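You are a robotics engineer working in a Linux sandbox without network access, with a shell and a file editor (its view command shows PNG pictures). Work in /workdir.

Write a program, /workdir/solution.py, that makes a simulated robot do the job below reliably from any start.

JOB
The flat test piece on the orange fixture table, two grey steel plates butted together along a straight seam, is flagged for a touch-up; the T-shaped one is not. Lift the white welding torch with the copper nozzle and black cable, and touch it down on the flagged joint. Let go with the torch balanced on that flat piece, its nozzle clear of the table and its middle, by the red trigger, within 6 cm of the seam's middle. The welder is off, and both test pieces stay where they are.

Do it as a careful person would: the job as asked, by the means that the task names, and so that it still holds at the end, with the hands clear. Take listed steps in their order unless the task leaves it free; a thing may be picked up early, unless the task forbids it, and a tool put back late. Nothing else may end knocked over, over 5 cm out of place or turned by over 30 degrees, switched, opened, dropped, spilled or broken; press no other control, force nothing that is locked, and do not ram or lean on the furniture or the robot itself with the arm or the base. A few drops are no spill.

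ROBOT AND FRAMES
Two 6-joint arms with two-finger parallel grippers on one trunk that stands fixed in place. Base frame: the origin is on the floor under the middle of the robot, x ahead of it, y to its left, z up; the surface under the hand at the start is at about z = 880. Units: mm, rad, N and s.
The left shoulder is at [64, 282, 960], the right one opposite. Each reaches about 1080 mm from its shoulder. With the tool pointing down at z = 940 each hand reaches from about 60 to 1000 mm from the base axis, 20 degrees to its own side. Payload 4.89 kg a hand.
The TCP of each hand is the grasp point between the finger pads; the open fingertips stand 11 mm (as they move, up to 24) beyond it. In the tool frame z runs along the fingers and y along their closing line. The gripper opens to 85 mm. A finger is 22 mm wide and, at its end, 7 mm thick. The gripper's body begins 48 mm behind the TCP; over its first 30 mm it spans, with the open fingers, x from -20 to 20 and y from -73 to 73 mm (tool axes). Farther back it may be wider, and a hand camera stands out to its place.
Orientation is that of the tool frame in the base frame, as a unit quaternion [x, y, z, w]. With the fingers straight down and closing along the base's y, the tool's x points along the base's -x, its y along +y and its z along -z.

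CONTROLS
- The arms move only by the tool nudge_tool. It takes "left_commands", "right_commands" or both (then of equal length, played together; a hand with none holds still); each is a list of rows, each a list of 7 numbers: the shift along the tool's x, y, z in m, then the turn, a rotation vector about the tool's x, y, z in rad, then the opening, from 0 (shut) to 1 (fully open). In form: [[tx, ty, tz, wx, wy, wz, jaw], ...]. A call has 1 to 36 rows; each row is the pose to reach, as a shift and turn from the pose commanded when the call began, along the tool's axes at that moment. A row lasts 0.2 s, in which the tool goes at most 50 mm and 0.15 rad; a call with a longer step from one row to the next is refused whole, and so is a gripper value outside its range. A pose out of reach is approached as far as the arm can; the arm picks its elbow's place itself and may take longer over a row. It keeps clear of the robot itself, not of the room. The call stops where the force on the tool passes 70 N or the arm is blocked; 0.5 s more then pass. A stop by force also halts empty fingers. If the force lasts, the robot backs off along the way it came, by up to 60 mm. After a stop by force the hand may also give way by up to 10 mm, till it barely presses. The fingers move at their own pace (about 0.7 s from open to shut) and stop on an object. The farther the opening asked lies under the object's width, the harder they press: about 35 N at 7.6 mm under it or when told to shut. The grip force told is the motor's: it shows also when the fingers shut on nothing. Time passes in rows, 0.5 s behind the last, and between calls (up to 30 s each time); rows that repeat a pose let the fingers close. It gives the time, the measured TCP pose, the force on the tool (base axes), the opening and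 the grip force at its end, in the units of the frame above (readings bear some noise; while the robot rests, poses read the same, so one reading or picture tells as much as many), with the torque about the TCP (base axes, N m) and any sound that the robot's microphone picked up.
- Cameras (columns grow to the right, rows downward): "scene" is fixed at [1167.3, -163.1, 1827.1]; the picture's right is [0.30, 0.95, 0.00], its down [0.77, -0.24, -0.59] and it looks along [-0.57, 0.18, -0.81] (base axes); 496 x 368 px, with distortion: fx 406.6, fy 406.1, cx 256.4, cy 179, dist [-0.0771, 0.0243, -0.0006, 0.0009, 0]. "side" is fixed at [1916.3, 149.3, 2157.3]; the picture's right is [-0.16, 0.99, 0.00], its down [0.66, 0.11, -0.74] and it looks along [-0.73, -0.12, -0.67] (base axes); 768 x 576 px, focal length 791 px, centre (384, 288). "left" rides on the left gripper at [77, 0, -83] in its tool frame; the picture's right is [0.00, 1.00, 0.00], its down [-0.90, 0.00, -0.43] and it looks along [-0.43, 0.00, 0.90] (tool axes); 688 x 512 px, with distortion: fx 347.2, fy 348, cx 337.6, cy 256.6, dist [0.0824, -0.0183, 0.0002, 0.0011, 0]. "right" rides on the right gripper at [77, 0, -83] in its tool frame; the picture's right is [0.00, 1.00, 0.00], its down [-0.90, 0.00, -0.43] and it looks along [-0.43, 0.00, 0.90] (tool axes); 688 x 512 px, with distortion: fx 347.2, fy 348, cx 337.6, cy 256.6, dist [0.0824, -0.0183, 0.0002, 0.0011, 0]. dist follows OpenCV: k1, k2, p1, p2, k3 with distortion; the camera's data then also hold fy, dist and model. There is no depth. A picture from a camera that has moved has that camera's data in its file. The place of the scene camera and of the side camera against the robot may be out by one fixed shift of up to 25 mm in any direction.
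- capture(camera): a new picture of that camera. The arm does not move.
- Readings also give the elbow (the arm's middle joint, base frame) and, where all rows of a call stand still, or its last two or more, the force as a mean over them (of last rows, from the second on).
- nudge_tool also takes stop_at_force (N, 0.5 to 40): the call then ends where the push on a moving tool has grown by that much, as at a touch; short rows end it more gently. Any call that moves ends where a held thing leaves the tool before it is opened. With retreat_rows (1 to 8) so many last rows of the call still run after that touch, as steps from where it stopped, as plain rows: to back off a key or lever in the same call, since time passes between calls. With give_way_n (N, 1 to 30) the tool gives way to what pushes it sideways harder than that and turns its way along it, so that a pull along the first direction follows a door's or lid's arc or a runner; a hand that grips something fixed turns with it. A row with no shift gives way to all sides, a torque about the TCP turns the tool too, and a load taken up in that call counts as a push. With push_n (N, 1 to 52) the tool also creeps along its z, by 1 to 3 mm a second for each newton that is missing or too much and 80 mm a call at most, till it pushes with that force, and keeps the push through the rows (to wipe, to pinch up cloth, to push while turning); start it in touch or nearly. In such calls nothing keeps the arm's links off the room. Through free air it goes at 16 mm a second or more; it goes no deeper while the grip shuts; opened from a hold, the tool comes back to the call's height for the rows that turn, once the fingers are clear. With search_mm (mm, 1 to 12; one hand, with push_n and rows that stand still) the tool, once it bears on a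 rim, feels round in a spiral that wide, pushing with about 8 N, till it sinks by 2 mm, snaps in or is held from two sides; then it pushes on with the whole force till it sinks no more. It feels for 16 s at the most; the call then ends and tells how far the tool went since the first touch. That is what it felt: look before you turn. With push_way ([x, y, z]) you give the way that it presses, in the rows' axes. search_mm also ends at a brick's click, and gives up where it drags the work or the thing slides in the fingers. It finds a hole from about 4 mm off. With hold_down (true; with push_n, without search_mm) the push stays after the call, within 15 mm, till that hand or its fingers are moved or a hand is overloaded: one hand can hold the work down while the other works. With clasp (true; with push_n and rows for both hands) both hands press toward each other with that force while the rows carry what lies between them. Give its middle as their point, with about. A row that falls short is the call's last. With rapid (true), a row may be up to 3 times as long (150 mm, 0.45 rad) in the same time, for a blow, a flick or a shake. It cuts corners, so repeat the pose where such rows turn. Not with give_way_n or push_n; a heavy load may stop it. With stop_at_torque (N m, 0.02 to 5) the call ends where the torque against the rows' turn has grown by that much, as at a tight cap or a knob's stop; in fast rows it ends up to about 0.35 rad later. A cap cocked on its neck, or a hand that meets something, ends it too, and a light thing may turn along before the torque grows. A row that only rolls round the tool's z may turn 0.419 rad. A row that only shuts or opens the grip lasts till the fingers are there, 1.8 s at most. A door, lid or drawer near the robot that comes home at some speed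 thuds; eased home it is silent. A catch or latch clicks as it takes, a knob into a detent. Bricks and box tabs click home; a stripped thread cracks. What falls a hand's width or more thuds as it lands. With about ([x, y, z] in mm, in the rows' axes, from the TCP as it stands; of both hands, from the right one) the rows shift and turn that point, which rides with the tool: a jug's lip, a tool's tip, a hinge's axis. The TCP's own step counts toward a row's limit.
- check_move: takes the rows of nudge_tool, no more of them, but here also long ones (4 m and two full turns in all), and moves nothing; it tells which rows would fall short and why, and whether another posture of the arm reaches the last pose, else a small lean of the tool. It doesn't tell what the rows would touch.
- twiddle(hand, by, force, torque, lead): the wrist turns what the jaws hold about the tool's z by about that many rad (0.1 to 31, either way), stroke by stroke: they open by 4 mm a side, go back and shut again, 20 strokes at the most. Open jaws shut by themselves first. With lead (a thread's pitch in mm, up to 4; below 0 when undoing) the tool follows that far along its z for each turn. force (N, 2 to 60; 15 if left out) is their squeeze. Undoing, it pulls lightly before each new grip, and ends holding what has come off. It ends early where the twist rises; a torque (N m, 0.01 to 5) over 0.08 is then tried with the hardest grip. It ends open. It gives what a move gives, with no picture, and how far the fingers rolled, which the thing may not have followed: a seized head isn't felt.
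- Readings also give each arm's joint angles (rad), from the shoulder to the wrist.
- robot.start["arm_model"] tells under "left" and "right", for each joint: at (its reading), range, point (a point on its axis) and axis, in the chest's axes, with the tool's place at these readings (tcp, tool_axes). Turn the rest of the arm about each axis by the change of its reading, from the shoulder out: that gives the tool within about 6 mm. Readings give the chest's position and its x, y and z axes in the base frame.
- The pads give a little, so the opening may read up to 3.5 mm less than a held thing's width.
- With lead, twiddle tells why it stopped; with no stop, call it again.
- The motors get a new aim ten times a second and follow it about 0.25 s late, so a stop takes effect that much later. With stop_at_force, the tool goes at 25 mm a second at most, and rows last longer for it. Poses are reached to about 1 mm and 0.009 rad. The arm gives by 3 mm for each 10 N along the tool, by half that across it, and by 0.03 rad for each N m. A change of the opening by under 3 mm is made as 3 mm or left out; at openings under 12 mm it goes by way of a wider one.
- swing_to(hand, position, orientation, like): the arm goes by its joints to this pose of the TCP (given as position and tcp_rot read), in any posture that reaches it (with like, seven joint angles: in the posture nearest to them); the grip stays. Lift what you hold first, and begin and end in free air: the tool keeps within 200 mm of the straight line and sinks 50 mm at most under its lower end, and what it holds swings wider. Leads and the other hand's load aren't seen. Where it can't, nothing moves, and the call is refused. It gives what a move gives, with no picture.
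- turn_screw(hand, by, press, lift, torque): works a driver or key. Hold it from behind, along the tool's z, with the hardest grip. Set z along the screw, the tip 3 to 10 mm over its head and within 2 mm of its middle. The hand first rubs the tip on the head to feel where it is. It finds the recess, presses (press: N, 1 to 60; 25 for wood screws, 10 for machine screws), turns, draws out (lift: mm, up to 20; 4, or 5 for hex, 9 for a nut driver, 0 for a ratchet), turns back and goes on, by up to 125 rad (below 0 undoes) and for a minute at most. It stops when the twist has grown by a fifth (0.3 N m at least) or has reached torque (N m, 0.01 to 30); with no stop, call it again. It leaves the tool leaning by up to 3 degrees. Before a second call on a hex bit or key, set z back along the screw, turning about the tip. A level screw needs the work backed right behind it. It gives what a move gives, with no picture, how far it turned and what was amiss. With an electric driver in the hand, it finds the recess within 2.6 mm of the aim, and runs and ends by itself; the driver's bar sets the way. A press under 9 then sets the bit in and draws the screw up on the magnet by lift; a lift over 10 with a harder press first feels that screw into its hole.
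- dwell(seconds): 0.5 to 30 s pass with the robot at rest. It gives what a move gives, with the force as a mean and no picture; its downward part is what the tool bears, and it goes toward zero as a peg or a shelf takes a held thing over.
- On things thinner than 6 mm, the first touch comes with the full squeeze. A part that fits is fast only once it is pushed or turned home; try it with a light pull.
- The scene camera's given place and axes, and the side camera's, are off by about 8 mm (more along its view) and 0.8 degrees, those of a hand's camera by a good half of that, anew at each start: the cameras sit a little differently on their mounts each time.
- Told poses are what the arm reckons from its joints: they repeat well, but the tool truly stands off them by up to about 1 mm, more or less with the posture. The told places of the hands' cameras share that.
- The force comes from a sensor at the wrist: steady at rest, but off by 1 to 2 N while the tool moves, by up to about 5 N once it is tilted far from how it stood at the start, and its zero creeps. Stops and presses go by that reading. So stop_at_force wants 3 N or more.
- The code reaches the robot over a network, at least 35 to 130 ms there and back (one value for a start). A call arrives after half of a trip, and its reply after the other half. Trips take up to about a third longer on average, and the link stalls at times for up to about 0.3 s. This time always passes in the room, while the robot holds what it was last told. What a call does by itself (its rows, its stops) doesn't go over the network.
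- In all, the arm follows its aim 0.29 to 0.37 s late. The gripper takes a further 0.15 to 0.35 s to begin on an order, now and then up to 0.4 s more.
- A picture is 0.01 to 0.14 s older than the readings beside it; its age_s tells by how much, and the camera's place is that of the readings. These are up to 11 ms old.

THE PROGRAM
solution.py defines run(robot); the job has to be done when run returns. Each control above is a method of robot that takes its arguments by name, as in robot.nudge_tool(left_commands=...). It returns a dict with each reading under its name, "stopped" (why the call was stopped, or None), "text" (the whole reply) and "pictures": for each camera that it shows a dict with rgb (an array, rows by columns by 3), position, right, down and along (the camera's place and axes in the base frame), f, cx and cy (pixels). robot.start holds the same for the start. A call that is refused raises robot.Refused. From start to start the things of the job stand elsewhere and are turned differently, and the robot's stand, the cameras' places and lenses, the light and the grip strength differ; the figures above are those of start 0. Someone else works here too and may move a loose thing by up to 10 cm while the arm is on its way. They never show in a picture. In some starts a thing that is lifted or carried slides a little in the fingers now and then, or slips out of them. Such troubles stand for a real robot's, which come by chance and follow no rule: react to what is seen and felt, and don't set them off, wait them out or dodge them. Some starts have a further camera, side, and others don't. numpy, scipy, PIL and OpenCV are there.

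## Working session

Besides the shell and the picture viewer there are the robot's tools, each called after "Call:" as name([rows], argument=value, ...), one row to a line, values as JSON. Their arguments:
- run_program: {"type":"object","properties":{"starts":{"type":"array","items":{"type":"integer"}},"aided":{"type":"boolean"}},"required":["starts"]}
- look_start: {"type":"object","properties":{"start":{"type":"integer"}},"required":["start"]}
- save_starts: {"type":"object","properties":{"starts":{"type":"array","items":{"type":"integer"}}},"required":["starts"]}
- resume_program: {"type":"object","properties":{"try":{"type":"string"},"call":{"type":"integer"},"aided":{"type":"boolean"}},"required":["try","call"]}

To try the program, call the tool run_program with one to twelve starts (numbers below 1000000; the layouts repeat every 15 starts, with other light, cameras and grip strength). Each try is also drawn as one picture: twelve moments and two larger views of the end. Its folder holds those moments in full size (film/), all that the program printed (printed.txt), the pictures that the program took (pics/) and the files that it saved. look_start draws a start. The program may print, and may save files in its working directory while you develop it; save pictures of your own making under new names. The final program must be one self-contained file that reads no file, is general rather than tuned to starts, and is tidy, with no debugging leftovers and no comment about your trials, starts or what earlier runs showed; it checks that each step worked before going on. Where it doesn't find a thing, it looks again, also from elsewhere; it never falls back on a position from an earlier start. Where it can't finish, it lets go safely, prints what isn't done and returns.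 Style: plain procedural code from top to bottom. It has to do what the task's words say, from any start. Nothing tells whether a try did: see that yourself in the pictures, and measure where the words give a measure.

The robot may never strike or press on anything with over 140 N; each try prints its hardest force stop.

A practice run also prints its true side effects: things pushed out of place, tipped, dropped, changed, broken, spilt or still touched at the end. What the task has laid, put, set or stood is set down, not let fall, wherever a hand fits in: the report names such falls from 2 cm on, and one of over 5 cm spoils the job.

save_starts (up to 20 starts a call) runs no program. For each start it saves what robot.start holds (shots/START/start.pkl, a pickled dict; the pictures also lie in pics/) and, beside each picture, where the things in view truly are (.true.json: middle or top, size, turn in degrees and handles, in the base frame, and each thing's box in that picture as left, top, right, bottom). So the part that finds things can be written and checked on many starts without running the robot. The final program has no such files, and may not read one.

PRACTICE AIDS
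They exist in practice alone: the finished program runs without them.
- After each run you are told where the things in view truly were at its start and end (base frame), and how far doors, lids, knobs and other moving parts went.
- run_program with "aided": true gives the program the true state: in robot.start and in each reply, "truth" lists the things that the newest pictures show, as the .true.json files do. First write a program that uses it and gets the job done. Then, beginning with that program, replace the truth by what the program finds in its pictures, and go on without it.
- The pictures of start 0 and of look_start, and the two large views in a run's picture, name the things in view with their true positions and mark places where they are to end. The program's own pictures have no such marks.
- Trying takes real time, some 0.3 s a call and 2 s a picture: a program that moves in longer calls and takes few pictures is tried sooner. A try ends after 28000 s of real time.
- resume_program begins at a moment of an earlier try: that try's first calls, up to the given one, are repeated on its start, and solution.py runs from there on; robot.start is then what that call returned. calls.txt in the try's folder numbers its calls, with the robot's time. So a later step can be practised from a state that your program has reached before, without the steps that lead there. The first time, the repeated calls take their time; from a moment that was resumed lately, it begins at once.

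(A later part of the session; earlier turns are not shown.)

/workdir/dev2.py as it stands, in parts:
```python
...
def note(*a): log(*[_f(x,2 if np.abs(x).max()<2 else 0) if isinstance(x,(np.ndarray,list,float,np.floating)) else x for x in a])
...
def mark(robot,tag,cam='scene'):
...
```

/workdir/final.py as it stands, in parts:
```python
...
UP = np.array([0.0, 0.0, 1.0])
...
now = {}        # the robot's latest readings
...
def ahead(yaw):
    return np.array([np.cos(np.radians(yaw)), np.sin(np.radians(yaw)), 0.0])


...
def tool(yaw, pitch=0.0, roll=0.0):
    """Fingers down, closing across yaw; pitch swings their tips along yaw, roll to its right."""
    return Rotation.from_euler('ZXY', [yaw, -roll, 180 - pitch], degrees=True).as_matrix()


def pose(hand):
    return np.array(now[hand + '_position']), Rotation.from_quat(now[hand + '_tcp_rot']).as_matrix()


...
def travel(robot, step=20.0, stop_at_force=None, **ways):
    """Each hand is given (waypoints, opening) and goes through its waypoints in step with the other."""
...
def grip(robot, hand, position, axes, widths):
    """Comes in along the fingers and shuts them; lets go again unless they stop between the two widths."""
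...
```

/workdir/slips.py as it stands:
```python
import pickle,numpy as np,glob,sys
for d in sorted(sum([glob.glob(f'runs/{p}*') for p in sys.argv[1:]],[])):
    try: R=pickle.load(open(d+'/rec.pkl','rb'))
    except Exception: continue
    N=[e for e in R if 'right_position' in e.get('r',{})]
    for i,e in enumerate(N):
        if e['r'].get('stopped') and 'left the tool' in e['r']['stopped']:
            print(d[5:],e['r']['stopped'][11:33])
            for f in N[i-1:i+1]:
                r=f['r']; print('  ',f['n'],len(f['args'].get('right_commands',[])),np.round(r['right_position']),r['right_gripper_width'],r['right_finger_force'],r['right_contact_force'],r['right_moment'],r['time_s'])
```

Call:
run_program(starts=[53,54,62,64,59,50,48,58], aided=true)

```text
start 53: the program ran to its end; ended at 51 s after 27 calls; force stops 0; side effects: torch is still touched; picture: runs/035_start53/film.png
truly, at the start (base frame, mm): welding torch middle [869.0, -264.0, 896.0], turned -50.0 degrees; butt joint test piece middle [471.0, 11.0, 884.0], turned 36.0 degrees; toggle clamp arm middle [630.0, -485.0, 1013.0], turned to -0.1 degrees (shut -3.0, open 78.0); clamp piston rod middle [540.0, -485.0, 968.0], slid to -0.1 (shut -4.0, open 50.0); welding torch nozzle middle [834.0, -403.0, 896.0], turned -50.0 degrees; steel beam workpiece middle [722.0, 165.0, 925.0], turned -90.0 degrees; clamp piston rod middle [890.0, -485.0, 968.0], slid to -0.1 (shut -4.0, open 50.0); side pusher pad middle [807.0, -565.0, 930.0], slid to 1.0 (shut -22.0, open 3.0); T-joint test piece middle [495.0, 340.0, 902.0], turned -90.0 degrees; welding torch trigger middle [880.0, -225.0, 896.0], slid to -0.0 (shut 0.0, open 4.0); toggle clamp arm middle [980.0,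 -485.0, 1013.0], turned to -0.1 degrees (shut -3.0, open 78.0); side pusher pad middle [807.0, -85.0, 930.0], slid to 1.0 (shut -22.0, open 3.0); side pusher pad middle [765.0, -698.0, 930.0], slid to 0.9 (shut -22.0, open 3.0); side pusher pad middle [807.0, 375.0, 930.0], slid to 1.0 (shut -22.0, open 3.0); clamp valve lever middle [309.0, -356.0, 848.0], turned to 50.0 degrees (shut -50.0, open 50.0); end pusher pad middle [687.0, -765.0, 929.0], slid to 0.8 (shut -22.0, open 3.0)
truly, at the end (base frame, mm): welding torch middle [856.0, -263.0, 1029.0], turned -52.0 degrees; butt joint test piece middle [471.0, 11.0, 884.0], turned 36.0 degrees; welding torch trigger middle [867.0, -225.0, 1025.0], slid to -0.0 (shut 0.0, open 4.0); side pusher pad middle [807.0, -85.0, 930.0], slid to 1.0 (shut -22.0, open 3.0); welding torch nozzle middle [817.0, -401.0, 1044.0], turned -52.0 degrees; steel beam workpiece middle [722.0, 165.0, 925.0], turned -90.0 degrees; side pusher pad middle [1157.0, -85.0, 930.0], slid to 1.0 (shut -22.0, open 3.0); clamp piston rod middle [890.0, -485.0, 968.0], slid to -0.1 (shut -4.0, open 50.0); toggle clamp arm middle [980.0, -485.0, 1013.0], turned to -0.1 degrees (shut -3.0, open 78.0); T-joint test piece middle [495.0, 340.0, 902.0], turned -90.0 degrees; steel beam workpiece middle [1072.0, 165.0, 925.0], turned -90.0 degrees; toggle clamp arm middle [630.0, -485.0, 1013.0], turned to -0.1 degrees (shut -3.0, open 78.0); side pusher pad middle [807.0, -565.0, 930.0], slid to 1.0 (shut -22.0, open 3.0); side pusher pad middle [807.0, 375.0, 930.0], slid to 1.0 (shut -22.0, open 3.0)
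truly, parts that move: toggle clamp arm turns from -3 (shut) to 78 (open) degrees: -0.1 at the start, -0.1 to -0.1 on the way, -0.1 at the end; clamp piston rod slides from -4 (shut) to 50 (open) mm: -0.1 at the start, -0.1 to -0.1 on the way, -0.1 at the end; side pusher pad slides from -22 (shut) to 3 (open) mm: 1 at the start, 0.9 to 1 on the way, 1 at the end; welding torch trigger slides from 0 (shut) to 4 (open) mm: -0 at the start, -0 to -0 on the way, -0 at the end; toggle clamp arm turns from -3 (shut) to 78 (open) degrees: -0.1 at the start, -0.1 to -0.1 on the way, -0.1 at the end; clamp valve lever turns from -50 (shut) to 50 (open) degrees: 50 at the start, 50 to 50 on the way, 50 at the end; end pusher pad slides from -22 (shut) to 3 (open) mm: 0.8 at the start, 0.8 to 0.8 on the way, 0.8 at the end

start 54: the program ran to its end; ended at 14 s after 7 calls; force stops 0; side effects: none; picture: runs/035_start54/film.png
truly, at the start (base frame, mm): welding torch middle [819.0, -213.0, 896.0], turned -50.0 degrees; butt joint test piece middle [517.0, 48.0, 884.0], turned 79.0 degrees; toggle clamp arm middle [580.0, -435.0, 1013.0], turned to -0.1 degrees (shut -3.0, open 78.0); clamp piston rod middle [490.0, -435.0, 968.0], slid to -0.1 (shut -4.0, open 50.0); steel beam workpiece middle [672.0, 215.0, 925.0], turned -90.0 degrees; clamp piston rod middle [840.0, -435.0, 968.0], slid to -0.1 (shut -4.0, open 50.0); welding torch nozzle middle [784.0, -353.0, 896.0], turned -50.0 degrees; side pusher pad middle [757.0, -515.0, 930.0], slid to 1.0 (shut -22.0, open 3.0); toggle clamp arm middle [930.0, -435.0, 1013.0], turned to -0.1 degrees (shut -3.0, open 78.0); side pusher pad middle [757.0, -35.0, 930.0], slid to 1.0 (shut -22.0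, open 3.0); welding torch trigger middle [830.0, -175.0, 896.0], slid to -0.0 (shut 0.0, open 4.0); side pusher pad middle [715.0, -648.0, 930.0], slid to 0.9 (shut -22.0, open 3.0); T-joint test piece middle [445.0, 390.0, 902.0], turned -90.0 degrees; end pusher pad middle [637.0, -715.0, 929.0], slid to 0.8 (shut -22.0, open 3.0); side pusher pad middle [757.0, 425.0, 930.0], slid to 1.0 (shut -22.0, open 3.0)
truly, at the end (base frame, mm): welding torch middle [783.0, -202.0, 901.0], turned -58.0 degrees; butt joint test piece middle [517.0, 48.0, 884.0], turned 79.0 degrees; welding torch trigger middle [799.0, -166.0, 902.0], slid to -0.0 (shut 0.0, open 4.0); side pusher pad middle [757.0, -35.0, 930.0], slid to 1.0 (shut -22.0, open 3.0); steel beam workpiece middle [672.0, 215.0, 925.0], turned -90.0 degrees; welding torch nozzle middle [730.0, -337.0, 896.0], turned -56.0 degrees; side pusher pad middle [1107.0, -35.0, 930.0], slid to 1.0 (shut -22.0, open 3.0); clamp piston rod middle [840.0, -435.0, 968.0], slid to -0.1 (shut -4.0, open 50.0); toggle clamp arm middle [930.0, -435.0, 1013.0], turned to -0.1 degrees (shut -3.0, open 78.0); T-joint test piece middle [445.0, 390.0, 902.0], turned -90.0 degrees; steel beam workpiece middle [1022.0, 215.0, 925.0], turned -90.0 degrees; side pusher pad middle [757.0, -515.0, 930.0], slid to 1.0 (shut -22.0, open 3.0); toggle clamp arm middle [580.0, -435.0, 1013.0], turned to -0.1 degrees (shut -3.0, open 78.0); side pusher pad middle [757.0, 425.0, 930.0], slid to 1.0 (shut -22.0, open 3.0)
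truly, parts that move: toggle clamp arm turns from -3 (shut) to 78 (open) degrees: -0.1 at the start, -0.1 to -0.1 on the way, -0.1 at the end; clamp piston rod slides from -4 (shut) to 50 (open) mm: -0.1 at the start, -0.1 to -0.1 on the way, -0.1 at the end; side pusher pad slides from -22 (shut) to 3 (open) mm: 1 at the start, 0.9 to 1 on the way, 1 at the end; toggle clamp arm turns from -3 (shut) to 78 (open) degrees: -0.1 at the start, -0.1 to -0.1 on the way, -0.1 at the end; welding torch trigger slides from 0 (shut) to 4 (open) mm: -0 at the start, -0 to -0 on the way, -0 at the end; end pusher pad slides from -22 (shut) to 3 (open) mm: 0.8 at the start, 0.8 to 0.8 on the way, 0.8 at the end

start 62: the program ran to its end; ended at 14 s after 7 calls; force stops 0; side effects: none; picture: runs/035_start62/film.png
truly, at the start (base frame, mm): welding torch middle [869.0, -214.0, 896.0], turned -50.0 degrees; butt joint test piece middle [545.0, 58.0, 884.0], turned -132.0 degrees; toggle clamp arm middle [630.0, -435.0, 1013.0], turned to -0.1 degrees (shut -3.0, open 78.0); clamp piston rod middle [540.0, -435.0, 968.0], slid to -0.1 (shut -4.0, open 50.0); steel beam workpiece middle [722.0, 215.0, 925.0], turned -90.0 degrees; T-joint test piece middle [495.0, 390.0, 902.0], turned -90.0 degrees; clamp valve lever middle [309.0, -306.0, 848.0], turned to 50.0 degrees (shut -50.0, open 50.0); side pusher valve lever middle [309.0, -151.0, 848.0], turned to 50.0 degrees (shut -50.0, open 50.0); side pusher pad middle [807.0, -35.0, 930.0], slid to 1.0 (shut -22.0, open 3.0)
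truly, at the end (base frame, mm): welding torch middle [868.0, -207.0, 896.0], turned -52.0 degrees; butt joint test piece middle [545.0, 58.0, 884.0], turned -132.0 degrees; welding torch trigger middle [880.0, -169.0, 898.0], slid to -0.0 (shut 0.0, open 4.0); side pusher pad middle [807.0, -35.0, 930.0], slid to 1.0 (shut -22.0, open 3.0); welding torch nozzle middle [828.0, -345.0, 891.0], turned -52.0 degrees; side pusher pad middle [1157.0, -35.0, 930.0], slid to 1.0 (shut -22.0, open 3.0); steel beam workpiece middle [722.0, 215.0, 925.0], turned -90.0 degrees; clamp piston rod middle [890.0, -435.0, 968.0], slid to -0.1 (shut -4.0, open 50.0); toggle clamp arm middle [980.0, -435.0, 1013.0], turned to -0.1 degrees (shut -3.0, open 78.0); T-joint test piece middle [495.0, 390.0, 902.0], turned -90.0 degrees; steel beam workpiece middle [1072.0, 215.0, 925.0], turned -90.0 degrees; side pusher pad middle [807.0, -515.0, 930.0], slid to 1.0 (shut -22.0, open 3.0); toggle clamp arm middle [630.0, -435.0, 1013.0], turned to -0.1 degrees (shut -3.0, open 78.0)
truly, parts that move: toggle clamp arm turns from -3 (shut) to 78 (open) degrees: -0.1 at the start, -0.1 to -0.1 on the way, -0.1 at the end; clamp piston rod slides from -4 (shut) to 50 (open) mm: -0.1 at the start, -0.1 to -0.1 on the way, -0.1 at the end; clamp valve lever turns from -50 (shut) to 50 (open) degrees: 50 at the start, 50 to 50 on the way, 50 at the end; side pusher valve lever turns from -50 (shut) to 50 (open) degrees: 50 at the start, 50 to 50 on the way, 50 at the end; side pusher pad slides from -22 (shut) to 3 (open) mm: 1 at the start, 1 to 1 on the way, 1 at the end; welding torch trigger slides from 0 (shut) to 4 (open) mm: -0 at the start, -0 to -0 on the way, -0 at the end; toggle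 clamp arm turns from -3 (shut) to 78 (open) degrees: -0.1 at the start, -0.1 to -0.1 on the way, -0.1 at the end; toggle clamp arm turns from -3 (shut) to 78 (open) degrees: -0.1 at the start, -0.1 to -0.1 on the way, -0.1 at the end

start 64: the program ran to its end; ended at 50 s after 27 calls; force stops 0; side effects: torch is still touched; picture: runs/035_start64/film.png
truly, at the start (base frame, mm): welding torch middle [819.0, -263.0, 896.0], turned -50.0 degrees; butt joint test piece middle [398.0, -45.0, 884.0], turned -132.0 degrees; toggle clamp arm middle [581.0, -485.0, 1013.0], turned to -0.1 degrees (shut -3.0, open 78.0); clamp piston rod middle [490.0, -485.0, 968.0], slid to -0.1 (shut -4.0, open 50.0); steel beam workpiece middle [671.0, 165.0, 925.0], turned -90.0 degrees; T-joint test piece middle [445.0, 340.0, 902.0], turned -90.0 degrees; clamp valve lever middle [259.0, -356.0, 848.0], turned to 50.0 degrees (shut -50.0, open 50.0); side pusher pad middle [757.0, -85.0, 930.0], slid to 1.0 (shut -22.0, open 3.0); side pusher valve lever middle [259.0, -201.0, 848.0], turned to 50.0 degrees (shut -50.0, open 50.0); welding torch nozzle middle [784.0, -403.0, 896.0], turned -50.0 degrees
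truly, at the end (base frame, mm): welding torch middle [804.0, -263.0, 1032.0], turned -48.0 degrees; butt joint test piece middle [398.0, -45.0, 884.0], turned -132.0 degrees; welding torch trigger middle [814.0, -224.0, 1034.0], slid to -0.0 (shut 0.0, open 4.0); side pusher pad middle [757.0, -85.0, 930.0], slid to 1.0 (shut -22.0, open 3.0); welding torch nozzle middle [773.0, -403.0, 1023.0], turned -48.0 degrees; side pusher pad middle [1107.0, -85.0, 930.0], slid to 1.0 (shut -22.0, open 3.0); clamp piston rod middle [840.0, -485.0, 968.0], slid to -0.1 (shut -4.0, open 50.0); toggle clamp arm middle [931.0, -485.0, 1013.0], turned to -0.1 degrees (shut -3.0, open 78.0); steel beam workpiece middle [671.0, 165.0, 925.0], turned -90.0 degrees; T-joint test piece middle [445.0, 340.0, 902.0], turned -90.0 degrees; toggle clamp arm middle [581.0, -485.0, 1013.0], turned to -0.1 degrees (shut -3.0, open 78.0); steel beam workpiece middle [1021.0, 165.0, 925.0], turned -90.0 degrees; side pusher pad middle [757.0, -565.0, 930.0], slid to 1.0 (shut -22.0, open 3.0)
truly, parts that move: toggle clamp arm turns from -3 (shut) to 78 (open) degrees: -0.1 at the start, -0.1 to -0.1 on the way, -0.1 at the end; clamp piston rod slides from -4 (shut) to 50 (open) mm: -0.1 at the start, -0.1 to -0.1 on the way, -0.1 at the end; clamp valve lever turns from -50 (shut) to 50 (open) degrees: 50 at the start, 50 to 50 on the way, 50 at the end; side pusher pad slides from -22 (shut) to 3 (open) mm: 1 at the start, 1 to 1 on the way, 1 at the end; side pusher valve lever turns from -50 (shut) to 50 (open) degrees: 50 at the start, 50 to 50 on the way, 50 at the end; welding torch trigger slides from 0 (shut) to 4 (open) mm: -0 at the start, -0 to -0 on the way, -0 at the end; toggle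 clamp arm turns from -3 (shut) to 78 (open) degrees: -0.1 at the start, -0.1 to -0.1 on the way, -0.1 at the end; toggle clamp arm turns from -3 (shut) to 78 (open) degrees: -0.1 at the start, -0.1 to -0.1 on the way, -0.1 at the end

start 59: the program ran to its end; ended at 14 s after 7 calls; force stops 0; side effects: none; picture: runs/035_start59/film.png
truly, at the start (base frame, mm): welding torch middle [869.0, -214.0, 896.0], turned -50.0 degrees; butt joint test piece middle [481.0, 28.0, 884.0], turned 21.0 degrees; toggle clamp arm middle [630.0, -435.0, 1013.0], turned to -0.1 degrees (shut -3.0, open 78.0); clamp piston rod middle [540.0, -435.0, 968.0], slid to -0.1 (shut -4.0, open 50.0); steel beam workpiece middle [722.0, 215.0, 925.0], turned -90.0 degrees; welding torch nozzle middle [834.0, -353.0, 896.0], turned -50.0 degrees; T-joint test piece middle [495.0, 390.0, 902.0], turned -90.0 degrees; side pusher pad middle [807.0, -35.0, 930.0], slid to 1.0 (shut -22.0, open 3.0); welding torch trigger middle [880.0, -175.0, 896.0], slid to -0.0 (shut 0.0, open 4.0); clamp piston rod middle [890.0, -435.0, 968.0], slid to -0.1 (shut -4.0, open 50.0); side pusher pad middle [807.0, -515.0, 930.0], slid to 1.0 (shut -22.0, open 3.0); clamp valve lever middle [309.0, -306.0, 848.0], turned to 50.0 degrees (shut -50.0, open 50.0); side pusher valve lever middle [309.0, -151.0, 848.0], turned to 50.0 degrees (shut -50.0, open 50.0); toggle clamp arm middle [980.0, -435.0, 1013.0], turned to -0.1 degrees (shut -3.0, open 78.0); end pusher valve lever middle [309.0, -499.0, 848.0], turned to -50.0 degrees (shut -50.0, open 50.0); side pusher pad middle [807.0, 425.0, 930.0], slid to 1.0 (shut -22.0, open 3.0)
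truly, at the end (base frame, mm): welding torch middle [868.0, -207.0, 896.0], turned -52.0 degrees; butt joint test piece middle [481.0, 28.0, 884.0], turned 21.0 degrees; welding torch trigger middle [880.0, -169.0, 898.0], slid to -0.0 (shut 0.0, open 4.0); side pusher pad middle [807.0, -35.0, 930.0], slid to 1.0 (shut -22.0, open 3.0); welding torch nozzle middle [827.0, -345.0, 891.0], turned -52.0 degrees; side pusher pad middle [1157.0, -35.0, 930.0], slid to 1.0 (shut -22.0, open 3.0); steel beam workpiece middle [722.0, 215.0, 925.0], turned -90.0 degrees; clamp piston rod middle [890.0, -435.0, 968.0], slid to -0.1 (shut -4.0, open 50.0); toggle clamp arm middle [980.0, -435.0, 1013.0], turned to -0.1 degrees (shut -3.0, open 78.0); T-joint test piece middle [495.0, 390.0, 902.0], turned -90.0 degrees; steel beam workpiece middle [1072.0, 215.0, 925.0], turned -90.0 degrees; side pusher pad middle [807.0, -515.0, 930.0], slid to 1.0 (shut -22.0, open 3.0); toggle clamp arm middle [630.0, -435.0, 1013.0], turned to -0.1 degrees (shut -3.0, open 78.0); side pusher pad middle [807.0, 425.0, 930.0], slid to 1.0 (shut -22.0, open 3.0)
truly, parts that move: toggle clamp arm turns from -3 (shut) to 78 (open) degrees: -0.1 at the start, -0.1 to -0.1 on the way, -0.1 at the end; clamp piston rod slides from -4 (shut) to 50 (open) mm: -0.1 at the start, -0.1 to -0.1 on the way, -0.1 at the end; side pusher pad slides from -22 (shut) to 3 (open) mm: 1 at the start, 1 to 1 on the way, 1 at the end; welding torch trigger slides from 0 (shut) to 4 (open) mm: -0 at the start, -0 to -0 on the way, -0 at the end; clamp valve lever turns from -50 (shut) to 50 (open) degrees: 50 at the start, 50 to 50 on the way, 50 at the end; side pusher valve lever turns from -50 (shut) to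 50 (open) degrees: 50 at the start, 50 to 50 on the way, 50 at the end; toggle clamp arm turns from -3 (shut) to 78 (open) degrees: -0.1 at the start, -0.1 to -0.1 on the way, -0.1 at the end; end pusher valve lever turns from -50 (shut) to 50 (open) degrees: -50 at the start, -50 to -50 on the way, -50 at the end

start 50: the program ran to its end; ended at 50 s after 27 calls; force stops 0; side effects: torch is still touched; picture: runs/035_start50/film.png
truly, at the start (base frame, mm): welding torch middle [869.0, -214.0, 896.0], turned -50.0 degrees; butt joint test piece middle [550.0, 171.0, 884.0], turned -162.0 degrees; steel beam workpiece middle [722.0, 215.0, 925.0], turned -90.0 degrees; T-joint test piece middle [495.0, 390.0, 902.0], turned -90.0 degrees; toggle clamp arm middle [630.0, -435.0, 1013.0], turned to -0.1 degrees (shut -3.0, open 78.0); clamp piston rod middle [540.0, -435.0, 968.0], slid to -0.1 (shut -4.0, open 50.0); side pusher valve lever middle [309.0, -151.0, 848.0], turned to 50.0 degrees (shut -50.0, open 50.0); side pusher pad middle [807.0, -35.0, 930.0], slid to 1.0 (shut -22.0, open 3.0); side pusher pad middle [807.0, 425.0, 930.0], slid to 1.0 (shut -22.0, open 3.0); clamp valve lever middle [309.0, -306.0, 848.0], turned to 50.0 degrees (shut -50.0, open 50.0); welding torch nozzle middle [834.0, -353.0, 896.0], turned -50.0 degrees; welding torch trigger middle [880.0, -175.0, 896.0], slid to -0.0 (shut 0.0, open 4.0)
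truly, at the end (base frame, mm): welding torch middle [848.0, -210.0, 1021.0], turned -52.0 degrees; butt joint test piece middle [550.0, 171.0, 884.0], turned -162.0 degrees; welding torch trigger middle [860.0, -172.0, 1020.0], slid to -0.0 (shut 0.0, open 4.0); side pusher pad middle [807.0, -35.0, 930.0], slid to 1.0 (shut -22.0, open 3.0); welding torch nozzle middle [806.0, -348.0, 1026.0], turned -52.0 degrees; steel beam workpiece middle [722.0, 215.0, 925.0], turned -90.0 degrees; T-joint test piece middle [495.0, 390.0, 902.0], turned -90.0 degrees; side pusher pad middle [1157.0, -35.0, 930.0], slid to 1.0 (shut -22.0, open 3.0); clamp piston rod middle [890.0, -435.0, 968.0], slid to -0.1 (shut -4.0, open 50.0); toggle clamp arm middle [980.0, -435.0, 1013.0], turned to -0.1 degrees (shut -3.0, open 78.0); steel beam workpiece middle [1072.0, 215.0, 925.0], turned -90.0 degrees; side pusher pad middle [807.0, 425.0, 930.0], slid to 1.0 (shut -22.0, open 3.0); toggle clamp arm middle [630.0, -435.0, 1013.0], turned to -0.1 degrees (shut -3.0, open 78.0)
truly, parts that move: toggle clamp arm turns from -3 (shut) to 78 (open) degrees: -0.1 at the start, -0.1 to -0.1 on the way, -0.1 at the end; clamp piston rod slides from -4 (shut) to 50 (open) mm: -0.1 at the start, -0.1 to -0.1 on the way, -0.1 at the end; side pusher valve lever turns from -50 (shut) to 50 (open) degrees: 50 at the start, 50 to 50 on the way, 50 at the end; side pusher pad slides from -22 (shut) to 3 (open) mm: 1 at the start, 1 to 1 on the way, 1 at the end; clamp valve lever turns from -50 (shut) to 50 (open) degrees: 50 at the start, 50 to 50 on the way, 50 at the end; welding torch trigger slides from 0 (shut) to 4 (open) mm: -0 at the start, -0 to -0 on the way, -0 at the end; toggle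 clamp arm turns from -3 (shut) to 78 (open) degrees: -0.1 at the start, -0.1 to -0.1 on the way, -0.1 at the end; toggle clamp arm turns from -3 (shut) to 78 (open) degrees: -0.1 at the start, -0.1 to -0.1 on the way, -0.1 at the end

start 48: the program ran to its end; ended at 49 s after 27 calls; force stops 0; side effects: torch is still touched; picture: runs/035_start48/film.png
truly, at the start (base frame, mm): welding torch middle [869.0, -264.0, 896.0], turned -50.0 degrees; butt joint test piece middle [508.0, -63.0, 884.0], turned 33.0 degrees; toggle clamp arm middle [630.0, -485.0, 1013.0], turned to -0.1 degrees (shut -3.0, open 78.0); clamp piston rod middle [540.0, -485.0, 968.0], slid to -0.1 (shut -4.0, open 50.0); steel beam workpiece middle [722.0, 165.0, 925.0], turned -90.0 degrees; side pusher pad middle [807.0, -565.0, 930.0], slid to 1.0 (shut -22.0, open 3.0); side pusher pad middle [765.0, -698.0, 930.0], slid to 0.9 (shut -22.0, open 3.0); clamp piston rod middle [890.0, -485.0, 968.0], slid to -0.1 (shut -4.0, open 50.0); T-joint test piece middle [495.0, 340.0, 902.0], turned -90.0 degrees; end pusher pad middle [687.0, -765.0, 929.0], slid to 0.8 (shut -22.0, open 3.0); welding torch nozzle middle [834.0, -403.0, 896.0], turned -50.0 degrees; side pusher pad middle [807.0, -85.0, 930.0], slid to 1.0 (shut -22.0, open 3.0); toggle clamp arm middle [980.0, -485.0, 1013.0], turned to -0.1 degrees (shut -3.0, open 78.0); side pusher pad middle [807.0, 375.0, 930.0], slid to 1.0 (shut -22.0, open 3.0); end pusher valve lever middle [309.0, -549.0, 848.0], turned to -50.0 degrees (shut -50.0, open 50.0)
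truly, at the end (base frame, mm): welding torch middle [857.0, -264.0, 1039.0], turned -50.0 degrees; butt joint test piece middle [508.0, -63.0, 884.0], turned 33.0 degrees; welding torch trigger middle [867.0, -226.0, 1039.0], slid to -0.0 (shut 0.0, open 4.0); side pusher pad middle [807.0, -85.0, 930.0], slid to 1.0 (shut -22.0, open 3.0); welding torch nozzle middle [822.0, -404.0, 1037.0], turned -50.0 degrees; steel beam workpiece middle [722.0, 165.0, 925.0], turned -90.0 degrees; side pusher pad middle [1157.0, -85.0, 930.0], slid to 1.0 (shut -22.0, open 3.0); clamp piston rod middle [890.0, -485.0, 968.0], slid to -0.1 (shut -4.0, open 50.0); toggle clamp arm middle [980.0, -485.0, 1013.0], turned to -0.1 degrees (shut -3.0, open 78.0); T-joint test piece middle [495.0, 340.0, 902.0], turned -90.0 degrees; steel beam workpiece middle [1072.0, 165.0, 925.0], turned -90.0 degrees; toggle clamp arm middle [630.0, -485.0, 1013.0], turned to -0.1 degrees (shut -3.0, open 78.0); side pusher pad middle [807.0, -565.0, 930.0], slid to 1.0 (shut -22.0, open 3.0); side pusher pad middle [807.0, 375.0, 930.0], slid to 1.0 (shut -22.0, open 3.0)
truly, parts that move: toggle clamp arm turns from -3 (shut) to 78 (open) degrees: -0.1 at the start, -0.1 to -0.1 on the way, -0.1 at the end; clamp piston rod slides from -4 (shut) to 50 (open) mm: -0.1 at the start, -0.1 to -0.1 on the way, -0.1 at the end; side pusher pad slides from -22 (shut) to 3 (open) mm: 1 at the start, 0.9 to 1 on the way, 1 at the end; end pusher pad slides from -22 (shut) to 3 (open) mm: 0.8 at the start, 0.8 to 0.8 on the way, 0.8 at the end; toggle clamp arm turns from -3 (shut) to 78 (open) degrees: -0.1 at the start, -0.1 to -0.1 on the way, -0.1 at the end; end pusher valve lever turns from -50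 (shut) to 50 (open) degrees: -50 at the start, -50 to -50 on the way, -50 at the end; welding torch trigger slides from 0 (shut) to 4 (open) mm: -0 at the start, -0 to -0 on the way, -0 at the end

start 58: the program ran to its end; ended at 60 s after 27 calls; force stops 0; side effects: torch is still touched; picture: runs/035_start58/film.png
truly, at the start (base frame, mm): welding torch middle [869.0, -164.0, 896.0], turned -50.0 degrees; butt joint test piece middle [503.0, 180.0, 884.0], turned -20.0 degrees; steel beam workpiece middle [722.0, 265.0, 925.0], turned -90.0 degrees; toggle clamp arm middle [631.0, -385.0, 1013.0], turned to -0.1 degrees (shut -3.0, open 78.0); clamp piston rod middle [540.0, -385.0, 968.0], slid to -0.1 (shut -4.0, open 50.0); T-joint test piece middle [495.0, 440.0, 902.0], turned -90.0 degrees; side pusher pad middle [807.0, 15.0, 930.0], slid to 1.0 (shut -22.0, open 3.0); side pusher pad middle [807.0, 475.0, 930.0], slid to 1.0 (shut -22.0, open 3.0); welding torch nozzle middle [834.0, -303.0, 896.0], turned -50.0 degrees; clamp valve lever middle [309.0, -256.0, 848.0], turned to 50.0 degrees (shut -50.0, open 50.0); clamp piston rod middle [890.0, -385.0, 968.0], slid to -0.1 (shut -4.0, open 50.0); side pusher valve lever middle [309.0, -101.0, 848.0], turned to 50.0 degrees (shut -50.0, open 50.0); side pusher pad middle [807.0, -465.0, 930.0], slid to 1.0 (shut -22.0, open 3.0); welding torch trigger middle [880.0, -125.0, 896.0], slid to -0.0 (shut 0.0, open 4.0)
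truly, at the end (base frame, mm): welding torch middle [856.0, -162.0, 1024.0], turned -53.0 degrees; butt joint test piece middle [503.0, 180.0, 884.0], turned -20.0 degrees; welding torch trigger middle [869.0, -125.0, 1019.0], slid to -0.0 (shut 0.0, open 4.0); side pusher pad middle [807.0, 15.0, 930.0], slid to 1.0 (shut -22.0, open 3.0); steel beam workpiece middle [722.0, 265.0, 925.0], turned -90.0 degrees; welding torch nozzle middle [811.0, -298.0, 1043.0], turned -53.0 degrees; side pusher pad middle [1157.0, 15.0, 930.0], slid to 1.0 (shut -22.0, open 3.0); clamp piston rod middle [890.0, -385.0, 968.0], slid to -0.1 (shut -4.0, open 50.0); toggle clamp arm middle [981.0, -385.0, 1013.0], turned to -0.1 degrees (shut -3.0, open 78.0); T-joint test piece middle [495.0, 440.0, 902.0], turned -90.0 degrees; side pusher pad middle [807.0, 475.0, 930.0], slid to 1.0 (shut -22.0, open 3.0); steel beam workpiece middle [1072.0, 265.0, 925.0], turned -90.0 degrees; toggle clamp arm middle [631.0, -385.0, 1013.0], turned to -0.1 degrees (shut -3.0, open 78.0); side pusher pad middle [807.0, -465.0, 930.0], slid to 1.0 (shut -22.0, open 3.0)
truly, parts that move: toggle clamp arm turns from -3 (shut) to 78 (open) degrees: -0.1 at the start, -0.1 to -0.1 on the way, -0.1 at the end; clamp piston rod slides from -4 (shut) to 50 (open) mm: -0.1 at the start, -0.1 to -0.1 on the way, -0.1 at the end; side pusher pad slides from -22 (shut) to 3 (open) mm: 1 at the start, 1 to 1 on the way, 1 at the end; clamp valve lever turns from -50 (shut) to 50 (open) degrees: 50 at the start, 50 to 50 on the way, 50 at the end; side pusher valve lever turns from -50 (shut) to 50 (open) degrees: 50 at the start, 50 to 50 on the way, 50 at the end; welding torch trigger slides from 0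 (shut) to 4 (open) mm: -0 at the start, -0 to -0 on the way, -0 at the end; toggle clamp arm turns from -3 (shut) to 78 (open) degrees: -0.1 at the start, -0.1 to -0.1 on the way, -0.1 at the end; toggle clamp arm turns from -3 (shut) to 78 (open) degrees: -0.1 at the start, -0.1 to -0.1 on the way, -0.1 at the end
```

```bash
cd /workdir && for d in runs/035*; do echo $d; grep -E "^(fault|X|fell)" $d/log.txt | cut -c1-140; grep -E "^(lift|m )" $d/log.txt | sed -E 's/.*(s-?[0-9]+) sag(-?[0-9]+).*/\2/' | tr '\n' ' '; echo; done
```

```text
runs/035_start48
14 14 14 14 14 15 14 14 15 14 14 
runs/035_start50
14 15 14 20 20 20 20 22 26 26 33 
runs/035_start53
14 14 14 24 25 25 29 31 31 31 31 
runs/035_start54
fault pick_up a move was stopped in row 9 (right hand): the held thing left the tool 851,-133,1012 547,120,1132
fell   c6 t14 R 851,-133,1012 w0 F -1.7,0.6,-1.7 T 837,-131,900 ypr 72.2,2.4,8.0 clr 7 nz 896 s7 sag112 g20

runs/035_start58
14 14 18 18 22 23 26 26 30 30 36 
runs/035_start59
fault pick_up a move was stopped in row 7 (right hand): the held thing left the tool 913,-135,999 528,187,1166
fell   c6 t14 R 913,-135,999 w0 F 0.6,0.1,0.1 T 914,-130,899 ypr 77.9,2.2,1.1 clr 0 nz 891 s-1 sag100 g19

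runs/035_start62
fault pick_up a move was stopped in row 7 (right hand): the held thing left the tool 914,-132,999 528,185,1167
fell   c6 t14 R 914,-132,999 w0 F 0.5,0.5,0.0 T 914,-130,899 ypr 78.3,2.1,0.6 clr 0 nz 891 s2 sag100 g21

runs/035_start64
15 15 15 16 18 17 17 18 18 18 17 
```

```bash
cd /workdir && cat > x_job.py <<'E'
def _run(robot):
    now.update(robot.start)
    T=TR['welding torch']; H=np.array(T['handles'][0],float); px=TR['butt joint test piece']['centre'][0]
    yaw=80; R=tool(yaw,20,10); place=H+2*ahead(yaw)+8.5*UP
    travel(robot,step=40,right=([(place+[-60,0,200],R)],1))
    grip(robot,'right',place,R,(30,44)); mark(robot,'shut')
    R=tool(yaw+4,20,10); place=place+[8,0,0]
    try:
        if abs(px-481)<3: travel(robot,step=48,right=([(place+10*UP,R),(place+[-10,0,150],R),(place+[-30,0,230],R)],0)); mark(robot,'up')
        else:
            for z in range(12,150,12): travel(robot,right=([(place+z*UP,R)],0)); mark(robot,'up')
    except RuntimeError as e: note('X',str(e)[:40],pose('right')[0]); mark(robot,'fell'); return
E
cat final.py dev2.py x_job.py > solution.py; python3 slips.py 033 034
```

```text
033_start50 row 18 (right hand): t
   32 0 [408.  35. 991.] 36.8 22.2 [9.8, -0.1, -10.6] [0.35, 0.07, -0.38] 63.3
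   33 35 [ 472.  189. 1047.] 0.0 17.9 [-0.6, -0.8, 1.4] [0.04, -0.01, 0.01] 68.1
033_start53 row 8 (right hand): th
   19 6 [ 916. -184.  908.] 36.4 39.5 [-6.2, 1.2, 8.2] [-0.05, 0.31, 0.03] 37.3
   21 9 [ 912. -184. 1011.] 0.0 31.1 [0.4, 0.4, 0.4] [-0.08, 0.04, 0.04] 39.7
034_start62 row 7 (right hand): th
   19 6 [ 916. -131.  908.] 36.3 29.3 [-6.2, -2.0, 7.6] [0.04, 0.15, 0.1] 37.9
   20 9 [ 914. -131.  995.] 0.0 17.1 [0.5, 0.5, -0.4] [-0.07, 0.05, -0.01] 39.9
034_start62 row 6 (right hand): th
   124 6 [574. 136. 913.] 36.3 29.1 [-3.7, 0.8, 0.8] [-0.08, 0.14, -0.01] 243.0
   125 8 [568. 134. 996.] 0.0 19.4 [0.5, 0.6, 0.0] [-0.09, 0.04, -0.04] 244.8
034_start64 row 8 (right hand): th
   72 6 [452.  30. 913.] 36.4 41.9 [2.3, -3.8, 2.1] [0.11, 0.03, 0.23] 135.1
   73 8 [ 439.   31. 1015.] 0.0 24.6 [0.0, -1.4, 0.5] [0.12, 0.02, 0.04] 137.0
034_start64 row 5 (right hand): th
   195 8 [ 430.   27. 1014.] 36.4 42.2 [2.5, -0.1, -11.9] [0.23, 0.04, -0.07] 348.7
   196 17 [ 387.   23. 1045.] 0.0 34.0 [0.3, -1.8, 0.6] [0.18, 0.03, 0.08] 350.2
```

Call:
run_program(starts=[59,62,54], aided=true)

```text
start 59: the program ran to its end; ended at 14 s after 7 calls; force stops 0; side effects: torch is still touched; picture: runs/036_start59/film.png
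truly, at the start (base frame, mm): welding torch middle [869.0, -214.0, 896.0], turned -50.0 degrees; butt joint test piece middle [481.0, 28.0, 884.0], turned 21.0 degrees; toggle clamp arm middle [630.0, -435.0, 1013.0], turned to -0.1 degrees (shut -3.0, open 78.0); clamp piston rod middle [540.0, -435.0, 968.0], slid to -0.1 (shut -4.0, open 50.0); steel beam workpiece middle [722.0, 215.0, 925.0], turned -90.0 degrees; welding torch nozzle middle [834.0, -353.0, 896.0], turned -50.0 degrees; T-joint test piece middle [495.0, 390.0, 902.0], turned -90.0 degrees; side pusher pad middle [807.0, -35.0, 930.0], slid to 1.0 (shut -22.0, open 3.0); welding torch trigger middle [880.0, -175.0, 896.0], slid to -0.0 (shut 0.0, open 4.0); clamp piston rod middle [890.0, -435.0, 968.0], slid to -0.1 (shut -4.0, open 50.0); side pusher pad middle [807.0, -515.0, 930.0], slid to 1.0 (shut -22.0, open 3.0); clamp valve lever middle [309.0, -306.0, 848.0], turned to 50.0 degrees (shut -50.0, open 50.0); side pusher valve lever middle [309.0, -151.0, 848.0], turned to 50.0 degrees (shut -50.0, open 50.0); toggle clamp arm middle [980.0, -435.0, 1013.0], turned to -0.1 degrees (shut -3.0, open 78.0); end pusher valve lever middle [309.0, -499.0, 848.0], turned to -50.0 degrees (shut -50.0, open 50.0); side pusher pad middle [807.0, 425.0, 930.0], slid to 1.0 (shut -22.0, open 3.0)
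truly, at the end (base frame, mm): welding torch middle [851.0, -212.0, 1131.0], turned -50.0 degrees; butt joint test piece middle [481.0, 28.0, 884.0], turned 21.0 degrees; welding torch trigger middle [861.0, -174.0, 1125.0], slid to -0.0 (shut 0.0, open 4.0); welding torch nozzle middle [815.0, -350.0, 1156.0], turned -50.0 degrees; side pusher pad middle [807.0, -35.0, 930.0], slid to 1.0 (shut -22.0, open 3.0); steel beam workpiece middle [722.0, 215.0, 925.0], turned -90.0 degrees; toggle clamp arm middle [980.0, -435.0, 1013.0], turned to -0.1 degrees (shut -3.0, open 78.0); clamp piston rod middle [890.0, -435.0, 968.0], slid to -0.1 (shut -4.0, open 50.0); T-joint test piece middle [495.0, 390.0, 902.0], turned -90.0 degrees; side pusher pad middle [1157.0, -35.0, 930.0], slid to 1.0 (shut -22.0, open 3.0); toggle clamp arm middle [630.0, -435.0, 1013.0], turned to -0.1 degrees (shut -3.0, open 78.0); steel beam workpiece middle [1072.0, 215.0, 925.0], turned -90.0 degrees; side pusher pad middle [807.0, 425.0, 930.0], slid to 1.0 (shut -22.0, open 3.0); side pusher pad middle [807.0, -515.0, 930.0], slid to 1.0 (shut -22.0, open 3.0)
truly, parts that move: toggle clamp arm turns from -3 (shut) to 78 (open) degrees: -0.1 at the start, -0.1 to -0.1 on the way, -0.1 at the end; clamp piston rod slides from -4 (shut) to 50 (open) mm: -0.1 at the start, -0.1 to -0.1 on the way, -0.1 at the end; side pusher pad slides from -22 (shut) to 3 (open) mm: 1 at the start, 1 to 1 on the way, 1 at the end; welding torch trigger slides from 0 (shut) to 4 (open) mm: -0 at the start, -0 to -0 on the way, -0 at the end; clamp valve lever turns from -50 (shut) to 50 (open) degrees: 50 at the start, 50 to 50 on the way, 50 at the end; side pusher valve lever turns from -50 (shut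) to 50 (open) degrees: 50 at the start, 50 to 50 on the way, 50 at the end; toggle clamp arm turns from -3 (shut) to 78 (open) degrees: -0.1 at the start, -0.1 to -0.1 on the way, -0.1 at the end; end pusher valve lever turns from -50 (shut) to 50 (open) degrees: -50 at the start, -50 to -50 on the way, -50 at the end

start 62: the program ran to its end; ended at 29 s after 29 calls; force stops 0; side effects: torch is still touched; picture: runs/036_start62/film.png
truly, at the start (base frame, mm): welding torch middle [869.0, -214.0, 896.0], turned -50.0 degrees; butt joint test piece middle [545.0, 58.0, 884.0], turned -132.0 degrees; toggle clamp arm middle [630.0, -435.0, 1013.0], turned to -0.1 degrees (shut -3.0, open 78.0); clamp piston rod middle [540.0, -435.0, 968.0], slid to -0.1 (shut -4.0, open 50.0); steel beam workpiece middle [722.0, 215.0, 925.0], turned -90.0 degrees; T-joint test piece middle [495.0, 390.0, 902.0], turned -90.0 degrees; clamp valve lever middle [309.0, -306.0, 848.0], turned to 50.0 degrees (shut -50.0, open 50.0); side pusher valve lever middle [309.0, -151.0, 848.0], turned to 50.0 degrees (shut -50.0, open 50.0); side pusher pad middle [807.0, -35.0, 930.0], slid to 1.0 (shut -22.0, open 3.0)
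truly, at the end (base frame, mm): welding torch middle [885.0, -217.0, 1028.0], turned -46.0 degrees; butt joint test piece middle [545.0, 58.0, 884.0], turned -132.0 degrees; welding torch trigger middle [893.0, -178.0, 1031.0], slid to -0.0 (shut 0.0, open 4.0); side pusher pad middle [807.0, -35.0, 930.0], slid to 1.0 (shut -22.0, open 3.0); welding torch nozzle middle [859.0, -358.0, 1017.0], turned -46.0 degrees; side pusher pad middle [1157.0, -35.0, 930.0], slid to 1.0 (shut -22.0, open 3.0); steel beam workpiece middle [722.0, 215.0, 925.0], turned -90.0 degrees; toggle clamp arm middle [980.0, -435.0, 1013.0], turned to -0.1 degrees (shut -3.0, open 78.0); clamp piston rod middle [890.0, -435.0, 968.0], slid to -0.1 (shut -4.0, open 50.0); T-joint test piece middle [495.0, 390.0, 902.0], turned -90.0 degrees; steel beam workpiece middle [1072.0, 215.0, 925.0], turned -90.0 degrees; side pusher pad middle [807.0, -515.0, 930.0], slid to 1.0 (shut -22.0, open 3.0); toggle clamp arm middle [630.0, -435.0, 1013.0], turned to -0.1 degrees (shut -3.0, open 78.0)
truly, parts that move: toggle clamp arm turns from -3 (shut) to 78 (open) degrees: -0.1 at the start, -0.1 to -0.1 on the way, -0.1 at the end; clamp piston rod slides from -4 (shut) to 50 (open) mm: -0.1 at the start, -0.1 to -0.1 on the way, -0.1 at the end; clamp valve lever turns from -50 (shut) to 50 (open) degrees: 50 at the start, 50 to 50 on the way, 50 at the end; side pusher valve lever turns from -50 (shut) to 50 (open) degrees: 50 at the start, 50 to 50 on the way, 50 at the end; side pusher pad slides from -22 (shut) to 3 (open) mm: 1 at the start, 1 to 1 on the way, 1 at the end; welding torch trigger slides from 0 (shut) to 4 (open) mm: -0 at the start, -0 to -0 on the way, -0 at the end; toggle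 clamp arm turns from -3 (shut) to 78 (open) degrees: -0.1 at the start, -0.1 to -0.1 on the way, -0.1 at the end; toggle clamp arm turns from -3 (shut) to 78 (open) degrees: -0.1 at the start, -0.1 to -0.1 on the way, -0.1 at the end

start 54: the program ran to its end; ended at 28 s after 29 calls; force stops 0; side effects: torch is still touched; picture: runs/036_start54/film.png
truly, at the start (base frame, mm): welding torch middle [819.0, -213.0, 896.0], turned -50.0 degrees; butt joint test piece middle [517.0, 48.0, 884.0], turned 79.0 degrees; toggle clamp arm middle [580.0, -435.0, 1013.0], turned to -0.1 degrees (shut -3.0, open 78.0); clamp piston rod middle [490.0, -435.0, 968.0], slid to -0.1 (shut -4.0, open 50.0); steel beam workpiece middle [672.0, 215.0, 925.0], turned -90.0 degrees; clamp piston rod middle [840.0, -435.0, 968.0], slid to -0.1 (shut -4.0, open 50.0); welding torch nozzle middle [784.0, -353.0, 896.0], turned -50.0 degrees; side pusher pad middle [757.0, -515.0, 930.0], slid to 1.0 (shut -22.0, open 3.0); toggle clamp arm middle [930.0, -435.0, 1013.0], turned to -0.1 degrees (shut -3.0, open 78.0); side pusher pad middle [757.0, -35.0, 930.0], slid to 1.0 (shut -22.0, open 3.0); welding torch trigger middle [830.0, -175.0, 896.0], slid to -0.0 (shut 0.0, open 4.0); side pusher pad middle [715.0, -648.0, 930.0], slid to 0.9 (shut -22.0, open 3.0); T-joint test piece middle [445.0, 390.0, 902.0], turned -90.0 degrees; end pusher pad middle [637.0, -715.0, 929.0], slid to 0.8 (shut -22.0, open 3.0); side pusher pad middle [757.0, 425.0, 930.0], slid to 1.0 (shut -22.0, open 3.0)
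truly, at the end (base frame, mm): welding torch middle [835.0, -215.0, 1033.0], turned -47.0 degrees; butt joint test piece middle [517.0, 48.0, 884.0], turned 79.0 degrees; welding torch trigger middle [843.0, -176.0, 1034.0], slid to -0.0 (shut 0.0, open 4.0); side pusher pad middle [757.0, -35.0, 930.0], slid to 1.0 (shut -22.0, open 3.0); welding torch nozzle middle [806.0, -357.0, 1029.0], turned -47.0 degrees; steel beam workpiece middle [672.0, 215.0, 925.0], turned -90.0 degrees; side pusher pad middle [1107.0, -35.0, 930.0], slid to 1.0 (shut -22.0, open 3.0); toggle clamp arm middle [930.0, -435.0, 1013.0], turned to -0.1 degrees (shut -3.0, open 78.0); clamp piston rod middle [840.0, -435.0, 968.0], slid to -0.1 (shut -4.0, open 50.0); T-joint test piece middle [445.0, 390.0, 902.0], turned -90.0 degrees; steel beam workpiece middle [1022.0, 215.0, 925.0], turned -90.0 degrees; side pusher pad middle [757.0, -515.0, 930.0], slid to 1.0 (shut -22.0, open 3.0); side pusher pad middle [757.0, 425.0, 930.0], slid to 1.0 (shut -22.0, open 3.0); toggle clamp arm middle [580.0, -435.0, 1013.0], turned to -0.1 degrees (shut -3.0, open 78.0)
truly, parts that move: toggle clamp arm turns from -3 (shut) to 78 (open) degrees: -0.1 at the start, -0.1 to -0.1 on the way, -0.1 at the end; clamp piston rod slides from -4 (shut) to 50 (open) mm: -0.1 at the start, -0.1 to -0.1 on the way, -0.1 at the end; side pusher pad slides from -22 (shut) to 3 (open) mm: 1 at the start, 0.9 to 1 on the way, 1 at the end; toggle clamp arm turns from -3 (shut) to 78 (open) degrees: -0.1 at the start, -0.1 to -0.1 on the way, -0.1 at the end; welding torch trigger slides from 0 (shut) to 4 (open) mm: -0 at the start, -0 to -0 on the way, -0 at the end; end pusher pad slides from -22 (shut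) to 3 (open) mm: 0.8 at the start, 0.8 to 0.8 on the way, 0.8 at the end
```

```bash
cd /workdir && for d in runs/036*; do echo $d; grep -v "^fault" $d/log.txt | cut -c1-140; done
```

```text
runs/036_start54
shut   c4 t12 R 862,-133,909 w36 F -6.7,-0.4,6.9 T 864,-135,896 ypr 79.6,0.0,0.0 clr 6 nz 896 s2 sag13 g28
up     c6 t13 R 872,-133,911 w36 F -3.3,-0.6,-6.4 T 875,-135,898 ypr 83.0,1.4,-0.6 clr 1 nz 892 s2 sag13 g28
up     c8 t14 R 872,-133,929 w36 F 0.5,1.1,-12.5 T 874,-135,915 ypr 83.6,5.9,0.6 clr -0 nz 892 s3 sag14 g28
up     c10 t16 R 871,-133,940 w36 F 0.6,1.0,-12.7 T 874,-135,927 ypr 84.1,6.0,0.0 clr 11 nz 903 s3 sag13 g28
up     c12 t17 R 872,-133,953 w36 F 1.2,1.3,-13.3 T 874,-136,939 ypr 84.3,6.3,-0.0 clr 21 nz 914 s4 sag14 g28
up     c14 t18 R 872,-133,965 w36 F 1.0,1.1,-13.4 T 875,-135,951 ypr 84.2,6.3,0.0 clr 33 nz 926 s3 sag13 g28
up     c16 t20 R 871,-133,976 w36 F 1.0,1.7,-14.1 T 873,-135,962 ypr 83.8,6.0,-0.0 clr 46 nz 938 s3 sag14 g28
up     c18 t21 R 872,-133,989 w36 F 1.4,-0.1,-13.7 T 874,-135,974 ypr 84.2,6.4,0.6 clr 57 nz 949 s3 sag14 g28
up     c20 t23 R 871,-134,1000 w36 F 1.0,1.1,-14.2 T 874,-136,986 ypr 84.2,6.0,0.0 clr 70 nz 962 s3 sag14 g28
up     c22 t24 R 871,-133,1012 w36 F 1.0,1.1,-13.9 T 874,-136,998 ypr 84.2,6.1,0.0 clr 81 nz 974 s4 sag14 g28
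up     c24 t25 R 872,-132,1025 w36 F 0.9,1.4,-13.7 T 874,-135,1011 ypr 83.6,5.5,0.0 clr 97 nz 989 s4 sag14 g28
up     c26 t27 R 871,-134,1036 w36 F 0.9,1.3,-14.0 T 874,-136,1022 ypr 83.6,2.0,0.0 clr 123 nz 1014 s3 sag14 g28
up     c28 t28 R 872,-133,1049 w36 F 1.4,0.1,-14.2 T 874,-135,1035 ypr 83.0,1.5,0.0 clr 138 nz 1029 s2 sag14 g28
runs/036_start59
shut   c4 t12 R 912,-133,909 w36 F -4.3,-1.3,8.2 T 914,-135,896 ypr 79.6,0.0,0.0 clr 6 nz 896 s2 sag13 g36
up     c6 t14 R 892,-133,1130 w36 F 3.4,0.4,-13.2 T 894,-135,1117 ypr 80.1,-9.9,-0.6 clr 270 nz 1156 s-0 sag13 g36
runs/036_start62
shut   c4 t12 R 912,-133,908 w36 F -2.7,0.6,6.1 T 914,-135,896 ypr 79.6,0.0,0.0 clr 6 nz 896 s2 sag12 g29
up     c6 t13 R 922,-133,911 w36 F -0.5,-0.8,-6.7 T 924,-136,899 ypr 83.6,2.0,0.0 clr 0 nz 891 s3 sag12 g29
up     c8 t15 R 922,-132,930 w36 F 1.6,0.6,-11.2 T 924,-135,916 ypr 84.1,6.1,0.6 clr -0 nz 892 s4 sag13 g29
up     c10 t16 R 921,-133,941 w36 F 2.2,0.2,-11.5 T 923,-136,927 ypr 84.7,6.4,0.6 clr 9 nz 902 s4 sag13 g29
up     c12 t18 R 922,-134,952 w36 F 2.4,0.6,-11.9 T 924,-136,938 ypr 84.2,6.9,0.6 clr 18 nz 911 s4 sag14 g29
up     c14 t19 R 921,-132,965 w36 F 2.6,1.3,-12.1 T 923,-135,950 ypr 84.6,6.6,0.6 clr 31 nz 924 s4 sag14 g29
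up     c16 t20 R 921,-133,977 w36 F 3.0,0.9,-12.7 T 923,-136,962 ypr 84.3,6.4,0.6 clr 45 nz 937 s4 sag14 g29
up     c18 t22 R 921,-133,988 w36 F 3.0,0.5,-12.7 T 924,-136,974 ypr 84.2,6.4,0.6 clr 57 nz 949 s4 sag14 g29
up     c20 t23 R 921,-133,1000 w36 F 2.4,0.4,-12.9 T 924,-136,986 ypr 84.6,7.2,0.6 clr 65 nz 958 s5 sag14 g29
up     c22 t25 R 921,-133,1013 w36 F 2.6,0.6,-12.7 T 923,-136,998 ypr 84.2,6.3,0.0 clr 80 nz 973 s5 sag14 g29
up     c24 t26 R 922,-134,1024 w36 F 2.6,1.1,-13.1 T 924,-136,1010 ypr 84.7,6.1,0.6 clr 94 nz 986 s3 sag14 g28
up     c26 t28 R 921,-133,1036 w36 F 2.5,0.8,-13.3 T 923,-135,1023 ypr 83.7,4.9,-0.6 clr 111 nz 1003 s3 sag13 g28
up     c28 t29 R 921,-134,1048 w36 F 2.8,0.6,-13.2 T 924,-136,1035 ypr 83.7,4.5,-0.0 clr 125 nz 1017 s3 sag13 g29
```

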